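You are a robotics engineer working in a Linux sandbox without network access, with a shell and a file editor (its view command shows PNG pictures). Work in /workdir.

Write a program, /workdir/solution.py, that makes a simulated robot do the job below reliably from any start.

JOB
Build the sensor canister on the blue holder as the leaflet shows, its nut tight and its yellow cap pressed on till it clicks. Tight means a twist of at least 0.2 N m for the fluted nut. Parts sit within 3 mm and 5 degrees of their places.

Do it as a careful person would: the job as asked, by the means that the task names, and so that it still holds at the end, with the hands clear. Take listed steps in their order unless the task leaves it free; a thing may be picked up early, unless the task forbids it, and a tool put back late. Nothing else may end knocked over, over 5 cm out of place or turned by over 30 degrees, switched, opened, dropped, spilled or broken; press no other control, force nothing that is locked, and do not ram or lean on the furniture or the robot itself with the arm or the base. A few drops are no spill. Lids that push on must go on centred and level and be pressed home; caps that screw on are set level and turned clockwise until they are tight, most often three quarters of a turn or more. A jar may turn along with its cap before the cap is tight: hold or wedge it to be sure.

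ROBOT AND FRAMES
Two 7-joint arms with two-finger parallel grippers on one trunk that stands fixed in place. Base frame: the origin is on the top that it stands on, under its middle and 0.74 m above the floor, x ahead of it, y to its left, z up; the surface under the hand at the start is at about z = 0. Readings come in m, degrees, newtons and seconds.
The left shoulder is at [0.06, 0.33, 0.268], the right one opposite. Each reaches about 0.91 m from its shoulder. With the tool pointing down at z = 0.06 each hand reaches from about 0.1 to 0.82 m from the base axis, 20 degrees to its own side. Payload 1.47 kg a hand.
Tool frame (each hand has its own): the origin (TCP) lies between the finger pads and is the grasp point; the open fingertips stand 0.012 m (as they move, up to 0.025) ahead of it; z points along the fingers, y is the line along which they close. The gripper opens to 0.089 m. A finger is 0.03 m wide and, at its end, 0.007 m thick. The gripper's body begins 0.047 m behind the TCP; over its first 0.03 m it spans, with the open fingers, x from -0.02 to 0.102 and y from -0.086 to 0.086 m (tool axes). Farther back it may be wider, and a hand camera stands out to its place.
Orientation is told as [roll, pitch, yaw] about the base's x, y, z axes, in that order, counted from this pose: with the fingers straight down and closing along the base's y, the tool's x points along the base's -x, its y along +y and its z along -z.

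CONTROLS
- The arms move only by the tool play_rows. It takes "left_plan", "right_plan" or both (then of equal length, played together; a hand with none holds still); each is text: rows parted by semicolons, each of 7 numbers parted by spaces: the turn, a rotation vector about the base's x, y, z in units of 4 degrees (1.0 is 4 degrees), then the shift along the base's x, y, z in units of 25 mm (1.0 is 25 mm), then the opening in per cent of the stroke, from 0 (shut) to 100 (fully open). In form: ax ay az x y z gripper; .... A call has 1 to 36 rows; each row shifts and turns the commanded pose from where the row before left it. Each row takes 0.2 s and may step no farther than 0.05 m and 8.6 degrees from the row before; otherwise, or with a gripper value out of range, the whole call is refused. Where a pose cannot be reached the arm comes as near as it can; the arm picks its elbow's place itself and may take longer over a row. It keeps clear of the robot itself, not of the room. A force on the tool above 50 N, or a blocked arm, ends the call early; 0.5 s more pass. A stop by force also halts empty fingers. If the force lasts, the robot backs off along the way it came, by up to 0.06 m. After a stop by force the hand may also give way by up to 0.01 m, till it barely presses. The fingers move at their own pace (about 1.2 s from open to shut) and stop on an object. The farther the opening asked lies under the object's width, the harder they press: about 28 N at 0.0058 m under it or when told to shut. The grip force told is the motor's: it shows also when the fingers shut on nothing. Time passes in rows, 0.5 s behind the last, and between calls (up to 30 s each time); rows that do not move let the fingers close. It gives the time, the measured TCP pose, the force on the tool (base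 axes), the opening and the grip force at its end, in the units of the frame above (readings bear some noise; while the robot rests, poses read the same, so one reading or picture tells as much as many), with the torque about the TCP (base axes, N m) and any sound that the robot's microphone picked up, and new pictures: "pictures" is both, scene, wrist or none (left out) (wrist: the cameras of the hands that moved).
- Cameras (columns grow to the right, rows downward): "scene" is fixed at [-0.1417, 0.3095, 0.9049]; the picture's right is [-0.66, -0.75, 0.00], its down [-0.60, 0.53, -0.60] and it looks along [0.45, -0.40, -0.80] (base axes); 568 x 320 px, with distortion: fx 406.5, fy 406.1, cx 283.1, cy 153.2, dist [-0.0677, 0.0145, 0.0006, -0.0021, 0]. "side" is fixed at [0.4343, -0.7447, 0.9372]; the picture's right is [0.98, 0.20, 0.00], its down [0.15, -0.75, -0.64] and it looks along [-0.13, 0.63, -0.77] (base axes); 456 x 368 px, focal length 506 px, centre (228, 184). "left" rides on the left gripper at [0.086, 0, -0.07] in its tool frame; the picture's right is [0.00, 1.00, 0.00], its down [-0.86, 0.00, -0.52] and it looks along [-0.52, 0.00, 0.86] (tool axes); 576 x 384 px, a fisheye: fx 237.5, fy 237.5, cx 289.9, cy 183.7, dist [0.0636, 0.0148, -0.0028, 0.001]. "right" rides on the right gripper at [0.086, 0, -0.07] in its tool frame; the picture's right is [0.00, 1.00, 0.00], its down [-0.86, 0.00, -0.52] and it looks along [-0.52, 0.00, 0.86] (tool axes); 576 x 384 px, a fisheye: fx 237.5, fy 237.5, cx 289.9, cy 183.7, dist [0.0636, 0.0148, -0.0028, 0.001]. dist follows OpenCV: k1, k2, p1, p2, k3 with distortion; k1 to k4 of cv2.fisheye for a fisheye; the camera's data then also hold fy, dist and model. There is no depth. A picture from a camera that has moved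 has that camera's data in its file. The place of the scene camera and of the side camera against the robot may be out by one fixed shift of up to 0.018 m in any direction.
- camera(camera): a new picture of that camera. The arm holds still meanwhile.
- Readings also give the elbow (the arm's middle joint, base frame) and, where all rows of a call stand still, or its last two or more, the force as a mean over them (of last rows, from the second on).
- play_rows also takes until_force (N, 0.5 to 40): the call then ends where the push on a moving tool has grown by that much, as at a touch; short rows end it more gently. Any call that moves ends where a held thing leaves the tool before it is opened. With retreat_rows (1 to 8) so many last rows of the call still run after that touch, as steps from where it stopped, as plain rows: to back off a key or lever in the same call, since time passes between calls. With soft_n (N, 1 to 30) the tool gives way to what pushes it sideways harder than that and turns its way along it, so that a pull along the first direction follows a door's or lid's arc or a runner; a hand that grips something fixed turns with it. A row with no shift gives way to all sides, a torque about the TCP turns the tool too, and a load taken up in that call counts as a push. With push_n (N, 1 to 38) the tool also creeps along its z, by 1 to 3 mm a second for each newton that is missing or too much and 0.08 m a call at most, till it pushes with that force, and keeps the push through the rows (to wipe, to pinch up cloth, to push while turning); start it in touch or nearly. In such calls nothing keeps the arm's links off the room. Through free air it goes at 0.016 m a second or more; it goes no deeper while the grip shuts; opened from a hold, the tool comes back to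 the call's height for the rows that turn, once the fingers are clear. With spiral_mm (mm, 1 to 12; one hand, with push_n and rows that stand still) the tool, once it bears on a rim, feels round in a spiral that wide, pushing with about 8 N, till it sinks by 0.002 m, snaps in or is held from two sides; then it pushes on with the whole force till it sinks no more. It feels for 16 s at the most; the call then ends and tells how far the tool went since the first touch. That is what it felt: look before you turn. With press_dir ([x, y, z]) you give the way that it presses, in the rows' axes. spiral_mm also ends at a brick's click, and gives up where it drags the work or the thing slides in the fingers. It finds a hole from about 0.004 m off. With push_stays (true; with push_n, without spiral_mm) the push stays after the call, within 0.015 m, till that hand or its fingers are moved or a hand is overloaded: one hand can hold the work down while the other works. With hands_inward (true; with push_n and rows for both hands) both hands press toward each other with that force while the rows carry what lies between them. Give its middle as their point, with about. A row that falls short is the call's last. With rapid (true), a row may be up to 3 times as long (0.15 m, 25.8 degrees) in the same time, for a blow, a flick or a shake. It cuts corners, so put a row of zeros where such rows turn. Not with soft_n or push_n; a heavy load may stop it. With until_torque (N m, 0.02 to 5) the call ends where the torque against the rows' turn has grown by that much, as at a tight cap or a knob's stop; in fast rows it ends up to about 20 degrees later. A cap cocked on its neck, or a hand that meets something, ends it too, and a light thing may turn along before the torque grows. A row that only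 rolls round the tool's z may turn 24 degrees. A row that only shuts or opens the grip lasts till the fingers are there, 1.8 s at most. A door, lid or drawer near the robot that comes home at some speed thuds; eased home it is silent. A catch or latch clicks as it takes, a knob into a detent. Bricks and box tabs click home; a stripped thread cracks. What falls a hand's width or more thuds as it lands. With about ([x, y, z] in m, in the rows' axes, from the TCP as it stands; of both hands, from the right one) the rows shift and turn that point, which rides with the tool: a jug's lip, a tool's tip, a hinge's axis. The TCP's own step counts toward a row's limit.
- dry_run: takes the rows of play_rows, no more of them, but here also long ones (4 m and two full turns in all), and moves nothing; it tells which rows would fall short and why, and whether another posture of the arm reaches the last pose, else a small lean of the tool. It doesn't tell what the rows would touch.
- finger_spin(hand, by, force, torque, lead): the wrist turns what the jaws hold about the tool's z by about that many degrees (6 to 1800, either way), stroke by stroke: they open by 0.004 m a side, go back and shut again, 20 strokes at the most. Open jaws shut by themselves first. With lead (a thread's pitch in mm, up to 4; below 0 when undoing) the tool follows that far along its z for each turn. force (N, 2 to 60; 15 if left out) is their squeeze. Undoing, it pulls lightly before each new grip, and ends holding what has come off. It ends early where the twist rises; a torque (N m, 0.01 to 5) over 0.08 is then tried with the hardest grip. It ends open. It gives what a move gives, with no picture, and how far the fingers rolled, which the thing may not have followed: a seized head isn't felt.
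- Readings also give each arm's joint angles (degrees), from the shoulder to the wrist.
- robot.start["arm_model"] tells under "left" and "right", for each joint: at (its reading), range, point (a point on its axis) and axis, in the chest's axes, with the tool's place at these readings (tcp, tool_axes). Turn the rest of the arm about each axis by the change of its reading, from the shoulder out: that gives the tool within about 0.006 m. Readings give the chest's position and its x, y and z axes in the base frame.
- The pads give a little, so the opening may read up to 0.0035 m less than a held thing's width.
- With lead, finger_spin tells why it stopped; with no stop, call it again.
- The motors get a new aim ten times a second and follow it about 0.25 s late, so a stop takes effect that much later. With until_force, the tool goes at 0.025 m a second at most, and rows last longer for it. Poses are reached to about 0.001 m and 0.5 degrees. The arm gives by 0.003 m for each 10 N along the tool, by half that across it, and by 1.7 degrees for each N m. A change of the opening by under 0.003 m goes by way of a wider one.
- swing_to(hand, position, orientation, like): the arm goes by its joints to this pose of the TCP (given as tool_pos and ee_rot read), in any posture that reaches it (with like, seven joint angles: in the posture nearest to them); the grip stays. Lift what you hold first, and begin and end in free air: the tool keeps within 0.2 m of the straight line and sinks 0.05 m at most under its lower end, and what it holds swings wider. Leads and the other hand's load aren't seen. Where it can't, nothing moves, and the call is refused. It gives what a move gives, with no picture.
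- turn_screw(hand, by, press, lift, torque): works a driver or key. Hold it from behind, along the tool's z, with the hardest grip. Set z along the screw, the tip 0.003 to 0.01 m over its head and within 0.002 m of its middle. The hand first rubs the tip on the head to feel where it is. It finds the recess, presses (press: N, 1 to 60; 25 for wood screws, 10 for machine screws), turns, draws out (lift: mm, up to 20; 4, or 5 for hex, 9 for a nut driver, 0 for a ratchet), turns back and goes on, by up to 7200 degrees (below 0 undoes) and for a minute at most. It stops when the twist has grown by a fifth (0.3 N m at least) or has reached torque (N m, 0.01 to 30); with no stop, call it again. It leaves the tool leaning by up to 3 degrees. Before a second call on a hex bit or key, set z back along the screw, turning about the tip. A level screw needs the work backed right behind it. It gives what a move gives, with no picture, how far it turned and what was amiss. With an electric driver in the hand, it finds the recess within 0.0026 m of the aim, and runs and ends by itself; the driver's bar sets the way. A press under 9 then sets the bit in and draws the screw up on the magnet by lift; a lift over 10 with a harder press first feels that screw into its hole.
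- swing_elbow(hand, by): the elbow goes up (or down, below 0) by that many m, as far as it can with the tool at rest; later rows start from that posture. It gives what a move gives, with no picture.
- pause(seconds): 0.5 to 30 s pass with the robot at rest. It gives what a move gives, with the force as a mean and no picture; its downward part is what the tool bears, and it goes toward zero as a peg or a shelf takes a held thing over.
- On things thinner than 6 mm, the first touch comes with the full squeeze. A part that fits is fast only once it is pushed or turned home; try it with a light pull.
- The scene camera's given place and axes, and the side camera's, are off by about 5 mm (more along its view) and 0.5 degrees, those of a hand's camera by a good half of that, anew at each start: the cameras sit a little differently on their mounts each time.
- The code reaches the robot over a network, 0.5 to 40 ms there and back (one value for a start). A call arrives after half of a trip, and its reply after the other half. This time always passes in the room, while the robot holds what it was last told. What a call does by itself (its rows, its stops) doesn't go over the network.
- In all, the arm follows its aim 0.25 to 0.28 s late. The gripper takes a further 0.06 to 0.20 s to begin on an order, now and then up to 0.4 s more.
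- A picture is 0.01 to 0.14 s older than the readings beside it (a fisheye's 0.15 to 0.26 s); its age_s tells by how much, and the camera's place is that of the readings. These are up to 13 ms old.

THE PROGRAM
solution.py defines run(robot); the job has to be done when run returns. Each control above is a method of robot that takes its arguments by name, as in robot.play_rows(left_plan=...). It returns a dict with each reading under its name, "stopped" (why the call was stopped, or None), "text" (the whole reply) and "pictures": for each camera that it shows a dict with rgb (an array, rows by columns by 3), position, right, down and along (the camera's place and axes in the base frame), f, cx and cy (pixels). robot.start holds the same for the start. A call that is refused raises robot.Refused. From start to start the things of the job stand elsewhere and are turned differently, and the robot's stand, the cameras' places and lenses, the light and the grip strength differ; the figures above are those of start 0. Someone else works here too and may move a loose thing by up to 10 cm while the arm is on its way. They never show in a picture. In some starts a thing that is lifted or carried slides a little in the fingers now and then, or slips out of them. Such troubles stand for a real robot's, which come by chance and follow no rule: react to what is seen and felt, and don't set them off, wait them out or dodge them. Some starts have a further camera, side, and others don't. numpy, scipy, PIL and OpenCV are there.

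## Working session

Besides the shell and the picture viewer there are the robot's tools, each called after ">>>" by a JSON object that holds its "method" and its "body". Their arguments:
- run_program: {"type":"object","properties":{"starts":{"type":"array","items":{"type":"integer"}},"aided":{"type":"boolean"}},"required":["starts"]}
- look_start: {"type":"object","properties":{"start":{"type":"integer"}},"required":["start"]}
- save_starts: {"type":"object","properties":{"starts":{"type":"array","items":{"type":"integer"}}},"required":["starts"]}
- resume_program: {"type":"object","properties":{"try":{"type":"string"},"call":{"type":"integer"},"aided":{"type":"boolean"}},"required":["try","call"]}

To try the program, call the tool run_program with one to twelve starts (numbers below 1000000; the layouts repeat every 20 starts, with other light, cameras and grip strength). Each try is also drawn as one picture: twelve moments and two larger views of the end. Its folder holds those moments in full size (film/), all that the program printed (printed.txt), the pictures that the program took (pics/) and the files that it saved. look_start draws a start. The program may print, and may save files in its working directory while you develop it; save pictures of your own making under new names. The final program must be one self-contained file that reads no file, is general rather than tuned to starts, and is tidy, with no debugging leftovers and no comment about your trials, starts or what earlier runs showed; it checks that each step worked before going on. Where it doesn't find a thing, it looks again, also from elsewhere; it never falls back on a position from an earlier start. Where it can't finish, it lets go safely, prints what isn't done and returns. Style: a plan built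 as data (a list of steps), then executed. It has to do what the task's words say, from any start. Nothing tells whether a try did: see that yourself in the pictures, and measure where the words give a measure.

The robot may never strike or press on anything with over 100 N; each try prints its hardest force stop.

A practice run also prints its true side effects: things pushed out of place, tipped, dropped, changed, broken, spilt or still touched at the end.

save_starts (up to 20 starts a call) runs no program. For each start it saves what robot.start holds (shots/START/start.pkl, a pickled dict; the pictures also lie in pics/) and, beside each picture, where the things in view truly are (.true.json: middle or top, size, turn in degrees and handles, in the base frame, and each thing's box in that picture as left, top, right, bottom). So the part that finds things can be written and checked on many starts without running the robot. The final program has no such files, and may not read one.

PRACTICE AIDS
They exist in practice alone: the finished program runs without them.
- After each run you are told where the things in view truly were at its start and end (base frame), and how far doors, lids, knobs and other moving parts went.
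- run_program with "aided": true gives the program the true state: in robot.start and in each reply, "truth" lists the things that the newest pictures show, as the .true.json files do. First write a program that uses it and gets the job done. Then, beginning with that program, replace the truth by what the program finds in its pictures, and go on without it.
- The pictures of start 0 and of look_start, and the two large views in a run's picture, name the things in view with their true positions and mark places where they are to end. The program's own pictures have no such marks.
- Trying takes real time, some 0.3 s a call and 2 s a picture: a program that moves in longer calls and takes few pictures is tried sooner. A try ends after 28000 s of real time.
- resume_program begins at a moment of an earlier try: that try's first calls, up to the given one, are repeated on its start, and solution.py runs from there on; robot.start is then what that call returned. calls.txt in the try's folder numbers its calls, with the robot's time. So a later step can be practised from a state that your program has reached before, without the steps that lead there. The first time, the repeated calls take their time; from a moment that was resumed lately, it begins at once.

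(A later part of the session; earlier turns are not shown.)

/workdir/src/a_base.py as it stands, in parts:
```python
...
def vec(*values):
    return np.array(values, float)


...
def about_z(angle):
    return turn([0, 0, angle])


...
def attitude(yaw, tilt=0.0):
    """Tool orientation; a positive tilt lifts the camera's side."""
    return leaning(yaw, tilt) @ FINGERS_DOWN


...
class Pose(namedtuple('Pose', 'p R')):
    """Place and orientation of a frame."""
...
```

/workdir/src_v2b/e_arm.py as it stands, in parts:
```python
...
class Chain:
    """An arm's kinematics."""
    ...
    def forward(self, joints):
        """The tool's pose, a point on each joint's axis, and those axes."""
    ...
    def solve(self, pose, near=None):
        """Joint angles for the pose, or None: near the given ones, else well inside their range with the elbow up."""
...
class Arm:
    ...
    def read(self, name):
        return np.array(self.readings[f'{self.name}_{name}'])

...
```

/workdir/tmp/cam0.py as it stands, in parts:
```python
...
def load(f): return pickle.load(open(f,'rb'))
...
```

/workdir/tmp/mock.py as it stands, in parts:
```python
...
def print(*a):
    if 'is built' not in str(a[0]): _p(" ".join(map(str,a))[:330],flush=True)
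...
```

```bash
cd /workdir && cat src/i_job.py
```

```text
# ---------------------------------------------------------------- the job

SURVEY = [(1, 0.47, -0.46, 20), (1, 0.30, -0.58, 15), (0, 0.33, -0.03, 20), (0, 0.32, 0.20, 10),
          (1, 0.47, -0.22, 25), (1, 0.25, -0.10, 10)]
TABLE = vec(-0.03, -0.75), vec(0.75, 0.5)
FOOT_SEAT, STAVE_SEAT, STAVE_CIRCLE = 0.006, 0.018, 0.0254
SLOT_TOP, STAVE_TOP, ROD_TOP = FOOT_SEAT + FOOT_TOP, STAVE_SEAT + STAVE.height, FOOT_SEAT + ROD_LENGTH
LOWEST_ON_ROD = 0.100
THREAD_START, NUT_SEAT, CAP_SEAT = 0.141, 0.134, 0.155
NUT_TWIST, NUT_PITCH_MM = 0.32, 1.2
FAST, SLOW = 0.005, 0.0012
ATTEMPTS = 5


def camera_over(arm, point, tilt, swivel=0):
    """The tool's pose that puts the camera at the point, on the side of the arm's base unless swivelled."""
    rotation = attitude(bearing(point - arm.chain.shoulder) + 180 + swivel, tilt)
    return Pose(point - rotation @ CAMERA_MOUNT.p, rotation)


class Job:
    def __init__(self, robot):
        self.robot, self.sounds, self.rounds, readings = robot, [], 0, dict(robot.start)
        self.arms = [Arm(robot, readings, self.sounds, name) for name in ('left', 'right')]
        self.scene = Scene([arm.chain.shoulder for arm in self.arms])
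        self.pilot = Pilot(self.arms, self.scene)

    # ------------------------------------------------------------ looking

    def look_round(self):
        """Pictures of the whole table, from other places each time."""
        shift = about_z(100 * self.rounds) @ vec(0.05 * bool(self.rounds), 0, 0)
        self.rounds += 1
        views = []
        for index, x, y, tilt in SURVEY:
            arm = self.arms[index]
            tool = camera_over(arm, vec(x, y, 0.43) + shift, tilt)
            if self.scene.rack:
                self.pilot.approach(arm, tool)
            else:
                arm.swing(tool, arm.chain.solve(tool))
            views.append(arm.look())
        return views

    def looks_at(self, place):
        """Pictures of a place from three sides, taken as they are asked for."""
        self.rounds += 1
        for azimuth in vec(60, 180, 300) + 40 * self.rounds:
            viewpoint = self.pilot.viewpoint(place, azimuth)
            if viewpoint:
                self.pilot.approach(*viewpoint)
                yield viewpoint[0].look()

    def search(self, kind):
        """Looks for a part about the place where it was lost, or else all over the table."""
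        lost = next((part for part in self.scene.loose if part.kind is kind), None)
        if lost:
            views, region = list(self.looks_at(lost.lost_at)), (lost.lost_at[:2] - 0.2, lost.lost_at[:2] + 0.2)
            self.scene.loose.remove(lost)
        else:
            views, region = self.look_round(), TABLE
        views = [self.scene.screened(view) for view in views]
        usual = find_racked(views, self.scene.rack) if kind is STAVE else find_standing(views, kind, *region)
        found = [(score + 0.2, Part(kind, pose, racked=kind is STAVE)) for score, pose in usual if score > LIKE_ENOUGH]
        found += [(score, Part(kind, pose)) for score, pose in find_fallen(views, kind, *region)]
        for part in self.scene.note_parts(found, [kind]):
            part.tried, part.lost_at = (lost.tried, None) if lost else ([], part.middle)

    def loose_parts(self, kind):
        """The loose parts of this kind whose poses are known, after a search if there are none."""
        for searches in range(4):
            known = [part for part in self.scene.loose if part.kind is kind and part.lost_at is None]
            if known:
                return known
            if searches < 3:
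                self.search(kind)
        raise Trouble(f'the {kind.name} is not to be found')

    def sight(self, part, view, reach):
        """Corrects a loose part's pose from the view, unless the part is hidden there."""
        kind, view = part.kind, self.scene.screened(view, part)
        if part.racked or view.shows(part.pose.world(kind.face())).mean() < 0.6:
            return
        has_yaw = kind in (FOOT, STAVE) or part.pose.lean > 50
        pose = best_pose([view], kind.edges, part.pose, range(-25, 26, 5) if has_yaw else [0], reach, 0.001)
        if presence(view, kind, pose) < 0.45:
            part.lost_at = part.middle
            raise Trouble(f'the {kind.name} is no longer where it was')
        part.pose = pose

    def confirm(self, arm, part):
        """Draws the hand up and looks whether the part is at its pose, if need be from other sides too."""
        def seen_in(view):
            pose = best_pose([view], part.kind.edges, part.pose, [0], 0.001, 0.0005)
            return pose if presence(view, part.kind, pose) > 0.45 else None

        arm.move(raised(arm.aim, TRAVEL_HEIGHTS[0]))
        pose = seen_in(arm.look()) or next(filter(None, map(seen_in, self.looks_at(part.pose.p))), None)
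        if not pose:
            raise Trouble(f'the {part.kind.name} is not seen in its place')
        return pose

    # ------------------------------------------------------------ handling

    def take(self, part, grasp):
        """Brings the open hand onto the part, looking at it on the way, and shuts it."""
        arm, part.pose, hand = grasp.arm, grasp.part_pose, grasp.part_pose.inverse() @ grasp.tool
        hover = np.vstack(part.blocks())[:, 2].max() + 0.02 - grasp.tool.world(hand_skin(0, 0.01))[:, 2].min()
        part.tried.append(grasp)
        self.pilot.approach(arm, grasp.tool, grasp.opening)
        self.sight(part, arm.look(), 0.007)
        arm.move((part.pose @ hand).shifted(UP * hover))
        if part.kind is not FOOT:
            self.sight(part, arm.look(), 0.002)
        tool = part.pose @ hand
        if arm.feel((tool.shifted(UP * (hover - 0.008)), 0.003), (tool.shifted(UP * 0.003), FAST), (tool, SLOW)):
            if arm.tool.p[2] > tool.p[2] + 0.003:
                part.lost_at = None if len(part.tried) % 2 else part.middle
                raise Trouble(f'the fingers met something beside the {part.kind.name}')
            arm.move(arm.aim.shifted(UP * 0.0015))
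        arm.set_fingers(0)
        if not part.kind.width - 0.0035 < arm.gap < (STAVE_WIDTH if part.kind is STAVE else part.kind.width) + 0.002:
            arm.set_fingers(grasp.opening)
            part.lost_at = part.middle
            raise Trouble(f'the fingers missed the {part.kind.name}')
        arm.hold(part)
        return arm

    def fetch(self, kind):
        """Picks up a part of this kind. Returns the arm that holds it."""
        part = self.loose_parts(kind)[0]
        try:
            grasp = self.pilot.grasp(part)
        except Trouble:
            part.lost_at = part.middle
            raise
        return self.take(part, grasp)

    def carry(self, arm, pose, lift):
        """Brings the held part to so far above the pose."""
        tool = arm.placing(pose, lift)
        self.pilot.approach(arm, tool)
        if arm.aim.p[2] > tool.p[2] + 0.01:
            arm.move(tool)

    @staticmethod
    def lower(arm, floor, openings=()):
        """Lowers the held part till it touches, slowly at these heights. Returns how far above the floor it ends."""
        legs = []
        start = lowest = (arm.aim @ arm.load.grip).p[2]
        for level in (*openings, floor):
            for height, step in ((level + 0.005, FAST), (level - 0.003, SLOW)):
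                if height < lowest:
                    legs.append((arm.aim.shifted(UP * (height - start)), step))
                    lowest = height
        arm.feel(*legs, force=5)
        return arm.load_pose.p[2] - floor

    def insert(self, arm, floor, openings, slack=0.005):
        """Lowers the held part through openings at these heights to the floor, feeling round where it bears on a rim."""
        for chances in range(len(openings), -1, -1):
            if self.lower(arm, floor, openings) < slack:
                return
            if chances:
                arm.feel_round()
        raise Trouble(f'the {arm.load.kind.name} does not go into its place')

    def put_down(self, arm):
        """Stands the held part on the bare table."""
        part, spot = arm.load, self.pilot.free_spot(arm)
        self.carry(arm, spot, 0.015)
        self.lower(arm, 0)
        arm.release(0.014)
        part.pose, part.racked = spot, False
        arm.move(raised(arm.aim, TRAVEL_HEIGHTS[0]))

    @contextmanager
    def building_in(self, arm, seat, room=0.010):
        """After the enclosed moves, lets the held part go and counts it as built in once it is seen at its seat."""
        part = arm.load
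        try:
            yield
            arm.release(room)
        except Slip:
            if flat_distance(part.lost_at, seat.p) > 0.02:
                raise
        part.pose, part.lost_at = seat, seat.p
        seen_at = self.confirm(arm, part)
        part.pose, part.lost_at = seen_at if part.kind is FOOT else seat, None
        self.scene.loose.remove(part)
        self.scene.built.append(part)

    def on_rod(self, height, yaw=0):
        return Pose.upright(*self.scene.built[0].pose.p[:2], height, yaw)

    def hand_over_rod(self, arm, tip_height, opening, swivel=0):
        """Brings the upright hand a little above the pose with its fingertips at this height. Returns that pose."""
        place = self.on_rod(tip_height + tip_reach(opening)).p
        tool = Pose(place, attitude(bearing(place - arm.chain.shoulder) + 180 + swivel))
        self.pilot.approach(arm, tool, opening)
        arm.move(tool.shifted(UP * 0.025))
        return tool

    # ------------------------------------------------------------ steps

    def survey(self):
        scene = self.scene
        scene.forget()
        views = self.look_round()
        for arm in self.arms:
            sight_fingers([view for view in views if view.lens is arm.lens])
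        holder = find_holder(views)
        rack = holder and find_rack(views, holder)
        if not rack:
            raise Trouble('the holder or the rack is not to be seen')
        scene.set_fixtures(*calibrate(views, [(holder_edges, holder), (rack_edges, rack)]), views)
        open_views = [scene.screened(view) for view in views]
        parts = scene.note_parts([(score, Part(kind, pose)) for kind in ROUND_KINDS
                                  for score, pose in find_standing(open_views, kind, *TABLE)], ROUND_KINDS + [DISC])
        scene.map_clutter(views)
        for arm, swivel in product(self.arms[::-1], (75, -75)):
            self.pilot.approach(arm, camera_over(arm, scene.holder.p + UP * 0.3, 0, swivel))
            views.append(arm.look())
        marks = [part for part in parts if part.kind is not FOOT]
        holder, rack, *poses = calibrate(views, [(holder_edges, scene.holder), (rack_edges, scene.rack)]
                                         + [(part.kind.edges, part.pose) for part in marks])
        scene.set_fixtures(holder, rack, views)
        for part, pose in zip(marks, poses):
            part.pose = pose

    def set_foot(self):
        arm, scene = self.fetch(FOOT), self.scene
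        seats = [scene.holder @ Pose.upright(0, 0, FOOT_SEAT, yaw) for yaw in range(0, 360, 60)]
        seat = self.pilot.best_seat(arm, seats, scene.space())
        with self.building_in(arm, seat, 0.018):
            self.carry(arm, seat, 0.026)
            view = arm.look()
            arm.load.grip = view.tool.inverse() @ best_pose([view], FOOT.edges, arm.load_pose, range(-30, 30, 5), 0.005, 0.001)
            arm.move(arm.placing(seat, 0.02))
            self.insert(arm, FOOT_SEAT, [HOLDER_TOP])

    def thread_on(self, kind, height, *further_openings):
        arm, floor = self.fetch(kind), max(height, LOWEST_ON_ROD)
        self.sounds.clear()
        space = self.scene.space(self.scene.built, clutter=False)
        yaw = self.pilot.best_seat(arm, [self.on_rod(floor, yaw) for yaw in YAWS], space).yaw
        with self.building_in(arm, self.on_rod(height, yaw)):
            self.carry(arm, self.on_rod(ROD_TOP, yaw), 0.028)
            self.insert(arm, floor, [ROD_TOP, *further_openings])

    def set_stave(self):
        if self.loose_parts(STAVE)[0].pose.lean > 12:
            self.put_down(self.fetch(STAVE))
        foot = self.scene.built[0].pose
        slots = [foot @ Pose.upright(0, 0, STAVE_SEAT - FOOT_SEAT, yaw) @ Pose.upright(STAVE_CIRCLE, 0) for yaw in range(0, 360, 60)]
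        free = [slot for slot in slots if all(flat_distance(slot.p, part.pose.p) > 0.01 for part in self.scene.built)]
        stave, grasp, seat = self.pilot.grasp_stave(self.loose_parts(STAVE), free)
        arm, outside = self.take(stave, grasp), seat @ Pose.upright(0.004, 0)
        with self.building_in(arm, seat, 0.005):
            self.pilot.approach(arm, arm.placing(outside, STAVE.height + 0.01))
            view = arm.look()
            stave.grip = view.tool.inverse() @ fit_held_stave(view, arm.load_pose)
            arm.move(arm.placing(outside, STAVE.height + 0.01))
            arm.feel((arm.placing(outside, 0.04), FAST), (arm.placing(seat, 0.028), 0.003))
            self.insert(arm, STAVE_SEAT, [SLOT_TOP], 0.007)

    def tighten_nut(self):
        arm, nut = self.pilot.active, self.scene.built[-1]
        tool = self.hand_over_rod(arm, NUT_SEAT + 0.0085, NUT.width + 0.008, 160)
        if arm.feel((tool, FAST)):
            raise Trouble('the fingers met something beside the nut')
        stroke = [tool.turned(-UP * angle, tool.p) for angle in np.linspace(0, 320, 15)]
        for _ in range(8):
            arm.set_fingers(0)
            snug = not arm.play(stroke[1:], until_torque=0.1)
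            arm.set_fingers(NUT.width + 0.008)
            if snug:
                break
            arm.play(stroke[-2::-1])
        arm.move(Pose(tool.p, arm.aim.R))
        arm.play(arm.way_to(stroke[7], 0.01))
        twist = arm.spin(NUT_TWIST, NUT_PITCH_MM)
        arm.set_fingers(NUT.width + 0.012)
        if twist < 0.7 * NUT_TWIST:
            raise Trouble('the nut is not tight')
        nut.pose = self.on_rod(NUT_SEAT)
        self.confirm(arm, nut)

    def press_cap(self):
        arm, cap = self.pilot.active, self.scene.built[-1]
        for force in (14, 22, 30):
            if not self.heard_click():
                tool = self.hand_over_rod(arm, CAP_SEAT + CAP.height, 0.0)
                arm.feel((tool.shifted(UP * 0.008), FAST), (tool.shifted(-UP * 0.014), SLOW), force=force)
        if not self.heard_click():
            raise Trouble('the cap has not clicked')
        self.confirm(arm, cap)

    def heard_click(self):
        return any('snap' in sound or 'click' in sound for sound in self.sounds)

    def free_hands(self, height=TRAVEL_HEIGHTS[0]):
        """Puts down whatever is held and draws both hands up."""
        for arm in self.arms:
            if arm.load:
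                self.put_down(arm)
            if arm.aim.p[2] < height - 0.005:
                arm.move(raised(arm.aim, height))

    # ------------------------------------------------------------ running

    def carry_out(self, step):
        """Tries a step, each time with empty hands. Returns whether it worked."""
        for _ in range(ATTEMPTS):
            try:
                self.free_hands()
                step.action(self, *step.arguments)
                return True
            except (Trouble, self.robot.Refused) as trouble:
                print(f'{step.title}: {trouble}')
        return False

    def let_go(self):
        """Frees the hands; what finds no place on the table is lowered till it rests where it is."""
        with suppress(Trouble, self.robot.Refused):
            self.free_hands()
        for arm in self.arms:
            with suppress(Trouble, self.robot.Refused):
                if arm.load:
                    self.lower(arm, 0)
                    arm.release()
                arm.move(raised(arm.aim, TRAVEL_HEIGHTS[2]))


Step = namedtuple('Step', 'title action arguments', defaults=[()])

PLAN = [
    Step('find the holder, the rack and the parts', Job.survey),
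    Step('set the foot into the holder', Job.set_foot),
    Step('thread on the first ballast disc', Job.thread_on, (DISC, 0.034)),
    Step('thread on the second ballast disc', Job.thread_on, (DISC, 0.046)),
    Step('thread on the spacer', Job.thread_on, (SPACER, 0.058)),
    Step('thread on the battery', Job.thread_on, (BATTERY, 0.068)),
    Step('thread on the logger board', Job.thread_on, (BOARD, 0.082)),
    *(Step(f'set stave {number}, pads outward', Job.set_stave) for number in range(1, 7)),
    Step('put the lid on', Job.thread_on, (LID, 0.111, STAVE_TOP)),
    Step('put the nut on', Job.thread_on, (NUT, THREAD_START)),
    Step('tighten the nut', Job.tighten_nut),
    Step('put the cap on', Job.thread_on, (CAP, CAP_SEAT + 0.001)),
    Step('press the cap till it clicks', Job.press_cap),
    Step('stand clear', Job.free_hands, (TRAVEL_HEIGHTS[2],)),
]


def run(robot):
    job = Job(robot)
    for index, step in enumerate(PLAN):
        if not job.carry_out(step):
            job.let_go()
            print('Not done: ' + '; '.join(rest.title for rest in PLAN[index:]))
            return
    print('The canister is built.')
```

```bash
cd /workdir && cp -r src src_v2c && cat tmp/mock.py && cat tmp/mock_fall.py && cat tmp/x_drop.py
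```

```text
exec(open('/workdir/tmp/dev.py').read())
SC=pickle.load(open('/workdir/tmp/scenes.pkl','rb'))
class Fake:
    class Refused(Exception): pass
    def __init__(s,n):
        s.start=pickle.load(open(f'/workdir/shots/{n}/start.pkl','rb')); s.t=0; s.log=[]; s.width=None
    def put(s,h,pose,q):
        return {h+'_tool_pos':pose.p,h+'_ee_rot':Rotation.from_matrix(pose.R@FINGERS_DOWN).as_euler('xyz',degrees=True),h+'_joint angles':q,'stopped':None,'text':''}
    def arm(s,h): return [a for a in s.job.arms if a.name==h][0]
    def swing_to(s,hand,position,orientation,like):
        a=s.arm(hand); s.t+=1.5+np.abs(a.joints-like).max()/70
        if s.job.pilot.active is not a: s.log.append('~'+hand[0])
        return s.put(hand,Pose(np.array(position),Rotation.from_euler('xyz',orientation,degrees=True).as_matrix()@FINGERS_DOWN),np.array(like))
    def finger_spin(s,hand,**k): s.t+=30; return {'stopped':'the twist at the wrist rose to the torque asked for','text':''}
    def play_rows(s,left_plan=None,right_plan=None,**k):
        h='left' if left_plan else 'right'; a=s.arm(h); p=a.aim; q=a.joints
        rows=np.array([r.split() for r in (left_plan or right_plan).split(';')],float); s.t+=0.5+0.2*len(rows)
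        for r in rows:
            assert np.linalg.norm(r[3:6])<=2 and np.linalg.norm(r[:3])<=(6 if not r[3:6].any() else 2.15),r
            p=Pose(p.p+r[3:6]*0.025,turn(r[:3]*4)@p.R); q=a.chain.solve(p,q)
            assert q is not None and (np.abs(q[6])<175),(p,q)
        out=s.put(h,p,q); g=rows[-1,6]/100*STROKE
        if g==0: g=a.load_width if a.load else s.width
        out[h+'_finger_gap']=g
        if 'until_torque' in k and s.t%7<1.5: out['stopped']='torque'
        if k.get('until_force',0)>10: out['text']='heard: snap'
        return out
def survey(job):
    d=SC[job.robot.n]; sc=job.scene
    job.look_round()
    sc.holder,sc.rack,sc.leaflet=(Pose(*d[k]) for k in ('holder','rack','leaflet')); sc.loose=[Part(KN[k],Pose(*p),k=='stave') for k,p in d['loose']]
    sc.fixtures=height_map(sc.fixture_blocks()); sc.clutter=d['clutter'].astype(np.float32)
    for arm in job.arms[::-1]:
        for swivel in (75,-75): job.pilot.approach(arm,camera_over(arm,sc.holder.p+UP*0.3,0,swivel))
    job.robot.log.clear()
PLAN[0]=PLAN[0]._replace(action=survey)
class FV:
    def __init__(s,a): s.tool=a.tool
Arm.look=lambda a:(a.play([a.aim]),FV(a))[1]
Job.sight=lambda *a:True
best_pose=lambda v,m,p,*a:p
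presence=lambda *a:1
fit_held_stave=lambda v,p:p
_take=Job.take
def take(job,part,grasp):
    tilt=np.degrees(np.arcsin(grasp.tool.R[2,0])); lying=part.pose.lean>12
    job.robot.width=STAVE_WIDTH if part.kind is STAVE and lying else part.kind.width
    job.robot.log.append(f"{grasp.arm.name[0].upper()}{part.kind.name.split()[-1][:3]}"+'_'*int(lying)+(f"{tilt:+.0f}" if abs(tilt)>1 and (lying or part.kind is not STAVE) else '')+{14:'',12:"'",8:'!'}[round((grasp.opening-(job.robot.width if part.kind is not STAVE or lying else 0.022))*1000)]); return _take(job,part,grasp)
Job.take=take
_i=Job.__init__
def init(job,robot): _i(job,robot); robot.job=job
Job.__init__=init
if os.environ.get('M2'): exec(open(os.environ['M2']).read())
import warnings; warnings.simplefilter("ignore"); _p=print
def print(*a):
    if 'is built' not in str(a[0]): _p(" ".join(map(str,a))[:330],flush=True)
for n in map(int,sys.argv[1:]) if len(sys.argv)>1 else range(20):
    r=Fake(n); r.n=n; t0=time.time(); run(r); print(n,'sim %.0f cpu %.1f'%(r.t,time.time()-t0),' '.join(r.log))
def run(robot):
    job=Job(robot); survey(job); sc=job.scene; rng=np.random.default_rng(robot.n)
    def topple(part,lean,z):
        R=about_z(rng.uniform(0,360))@turn([0,lean,0]); part.pose=Pose(vec(*part.pose.p[:2],z)-R@part.kind.middle,R)
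    def attempt(f,*a):
        try: f(*a)
        except Trouble as t:
            robot.log.append(f'[{t}]')
            for arm in job.arms:
                if arm.load: sc.loose.remove(arm.load); arm.release()
    get=lambda k:[p for p in sc.loose if p.kind is k][0]
    topple(get(FOOT),103,0.0315); attempt(job.set_foot)
    if not sc.built: sc.built=[Part(FOOT,sc.holder.shifted(UP*.006))]
    topple(get(DISC),90,0.018); attempt(job.thread_on,DISC,0.034)
    sc.loose=[p for p in sc.loose if p.kind in (LID,NUT,CAP)]
    for k in range(6):
        for _ in range(100):
            R=about_z(rng.uniform(0,360))@turn([0,90,0])@about_z(rng.choice([0,180]))
            p=Part(STAVE,Pose(sc.rack.world(vec(rng.uniform(-.11,.11),rng.uniform(-.13,.13),0.0035+.018*(k==0)))-R@STAVE.middle,R))
            if sc.space().clears(np.vstack(p.blocks())+UP*.001,0.003) and (k or np.abs(sc.rack.local(p.middle))[:2].max()<.04): break
        sc.loose.append(p); attempt(job.set_stave)
        if p in sc.loose: sc.loose.remove(p)
    attempt(job.thread_on,LID,0.111,STAVE_TOP)
    topple(get(NUT),90,0.0128); attempt(job.thread_on,NUT,THREAD_START)
    topple(get(CAP),90,0.009); attempt(job.thread_on,CAP,0.156)
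    robot.log[:]=[l for l in robot.log if l[0]!='~']

_RNG = np.random.default_rng(int(abs(_tm.time()) * 1000) % 100000)
def _drop(job, kind):
    sc = job.scene
    if kind is STAVE:
        seat = sc.holder @ Pose.upright(0, 0, STAVE_SEAT)
        stave, grasp, seat = job.pilot.grasp_stave([p for p in sc.loose if p.kind is STAVE], [seat @ Pose.upright(0, 0, 0, y) for y in range(0, 360, 60)])
        arm = job.take(stave, grasp)
    else:
        part = [p for p in sc.loose if p.kind is kind][0]
        arm = job.take(part, job.pilot.grasp(part))
    part = arm.load
    arm.move(raised(arm.aim, 0.22))
    mode = int(_RNG.integers(3)); d = unit((sc.holder.p - arm.aim.p) * (1, 1, 0)) * (0, 0.02, 0.045)[mode]
    part.grip = arm.load = None; sc.loose.remove(part)
    rows = [[0, 0, 0, *(d / 0.025 * k), g] for k, g in ((.5, 0), (1, 100 * (arm.load_width + 0.008) / STROKE), (1, 100 * (arm.load_width + 0.008) / STROKE), (.5, 100 * (arm.load_width + 0.008) / STROKE))]
    arm.opening = arm.load_width + 0.008
    arm.call(job.robot.play_rows, arm.aim.shifted(3 * d), **{arm.name + '_plan': ';'.join(' '.join('%.4f' % x for x in r) for r in rows)})
    at = arm.tool.p.copy(); k0 = _N[0]
    list(job.looks_at(at))
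    _log('DROP', kind.name, mode, k0, _N[0], _r(at), 'from', _r(part.middle))
def _try(job, kind):
    try: _drop(job, kind)
    except (Trouble, IndexError) as e: print(kind.name, e)
PLAN[1:] = [_wrap(Step('drop ' + k.name, _try, (k,))) for k in (CAP, NUT, SPACER, BOARD, DISC, DISC, BATTERY, LID, FOOT, STAVE)] + [Step('round', Job.look_round)]
```

```bash
cd /workdir && python - <<'E'
exec(open('tmp/dev.py').read())
s=pickle.load(open('shots/0/start.pkl','rb'))
chest = Pose(vec(*s['chest position']), np.transpose(s['chest axes']))
C={h:Chain(s['arm_model'][h],chest) for h in ('left','right')}
print(C['left'].limits.T, C['right'].limits.T)
for x,z in ((0.3,0.35),(0.4,0.35),(0.4,0.42),(0.48,0.38)):
  for h,sg in (('left',1),('right',-1)):
    for back in (0.02,0.14):
      out=[]
      for roll in (0,90,-90):
        t=Pose(vec(x,sg*back,z),attitude(90*sg,90)@about_z(roll)); j=C[h].solve(t)
        out.append(None if j is None else j.round().astype(int).tolist())
      print(x,z,h,back,out, None if j is None else C[h].forward(j)[1][[3,4,6]].round(2).tolist())
E
```

```text
[[-175. -116. -175.   -3. -175.  -95. -175.]
 [ 175.  118.  175.  181.  175.  178.  175.]] [[-175. -116. -175.   -3. -175.  -95. -175.]
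 [ 175.  118.  175.  181.  175.  178.  175.]]
0.3 0.35 left 0.02 [[19, -37, 0, 162, 102, 74, -128], [19, -37, 0, 163, 102, 74, 142], [19, -37, 0, 162, 102, 74, -38]] [[-0.06, 0.37, 0.53], [0.24, 0.27, 0.4], [0.3, 0.17, 0.35]]
0.3 0.35 left 0.14 [[-18, -37, 0, 163, 80, 104, -127], [-18, -37, 0, 163, 80, 104, 143], [-18, -37, 0, 163, 80, 104, -37]] [[-0.07, 0.29, 0.53], [0.24, 0.39, 0.4], [0.3, 0.29, 0.35]]
0.3 0.35 right 0.02 [[19, -37, 0, 163, 102, 74, -128], [19, -37, 0, 163, 102, 74, -38], [19, -37, 0, 163, 102, 74, 142]] [[-0.06, -0.37, 0.53], [0.24, -0.27, 0.4], [0.3, -0.17, 0.35]]
0.3 0.35 right 0.14 [[-18, -37, 0, 163, 79, 104, -127], [-18, -37, 0, 163, 79, 104, -37], [-18, -37, 0, 163, 79, 104, 143]] [[-0.07, -0.29, 0.53], [0.24, -0.39, 0.4], [0.3, -0.29, 0.35]]
0.4 0.35 left 0.02 [[13, -14, 0, 145, 98, 80, -131], [13, -14, 0, 145, 98, 80, 139], [13, -14, 0, 145, 98, 80, -41]] [[0.04, 0.33, 0.57], [0.34, 0.27, 0.4], [0.4, 0.17, 0.35]]
0.4 0.35 left 0.14 [[-11, -14, 0, 145, 83, 99, -131], [-11, -14, 0, 145, 83, 99, 139], [-11, -14, 0, 145, 83, 99, -41]] [[0.04, 0.33, 0.56], [0.34, 0.39, 0.4], [0.4, 0.29, 0.35]]
0.4 0.35 right 0.02 [[13, -14, 0, 145, 98, 81, -131], [13, -14, 0, 145, 98, 81, -41], [13, -14, 0, 145, 98, 81, 139]] [[0.04, -0.33, 0.57], [0.34, -0.27, 0.4], [0.4, -0.17, 0.35]]
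0.4 0.35 right 0.14 [[-11, -14, 0, 145, 83, 99, -131], [-11, -14, 0, 145, 83, 99, -41], [-11, -14, 0, 145, 83, 99, 139]] [[0.04, -0.33, 0.56], [0.34, -0.39, 0.4], [0.4, -0.29, 0.35]]
0.4 0.42 left 0.02 [[13, -21, 0, 140, 97, 79, -120], [13, -21, 0, 140, 97, 79, 150], [13, -21, 0, 140, 97, 79, -30]] [[0.01, 0.34, 0.56], [0.33, 0.27, 0.46], [0.4, 0.17, 0.42]]
0.4 0.42 left 0.14 [[-12, -21, 0, 141, 84, 100, -120], [-12, -21, 0, 141, 84, 100, 150], [-12, -21, 0, 141, 84, 100, -30]] [[0.01, 0.32, 0.56], [0.33, 0.39, 0.46], [0.4, 0.29, 0.42]]
0.4 0.42 right 0.02 [[13, -21, 0, 140, 97, 79, -120], [13, -21, 0, 140, 97, 79, -30], [13, -21, 0, 140, 97, 79, 150]] [[0.01, -0.34, 0.56], [0.33, -0.27, 0.46], [0.4, -0.17, 0.42]]
0.4 0.42 right 0.14 [[-12, -21, 0, 141, 84, 100, -120], [-12, -21, 0, 141, 84, 100, -30], [-12, -21, 0, 141, 84, 100, 150]] [[0.01, -0.32, 0.56], [0.33, -0.39, 0.46], [0.4, -0.29, 0.42]]
0.48 0.38 left 0.02 [[10, -2, 0, 128, 96, 82, -126], [10, -2, 0, 128, 96, 82, 144], [10, -2, 0, 128, 96, 82, -36]] [[0.1, 0.32, 0.56], [0.42, 0.27, 0.43], [0.48, 0.17, 0.38]]
0.48 0.38 left 0.14 [[-9, -2, 0, 128, 85, 97, -126], [-9, -2, 0, 128, 85, 97, 144], [-9, -2, 0, 128, 85, 97, -36]] [[0.1, 0.34, 0.56], [0.42, 0.39, 0.42], [0.48, 0.29, 0.38]]
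0.48 0.38 right 0.02 [[10, -2, 0, 128, 96, 82, -126], [10, -2, 0, 128, 96, 82, -36], [10, -2, 0, 128, 96, 82, 144]] [[0.1, -0.32, 0.56], [0.42, -0.27, 0.42], [0.48, -0.17, 0.38]]
0.48 0.38 right 0.14 [[-9, -2, 0, 128, 85, 97, -126], [-9, -2, 0, 128, 85, 97, -36], [-9, -2, 0, 128, 85, 97, 144]] [[0.1, -0.34, 0.56], [0.42, -0.39, 0.42], [0.48, -0.29, 0.38]]
```

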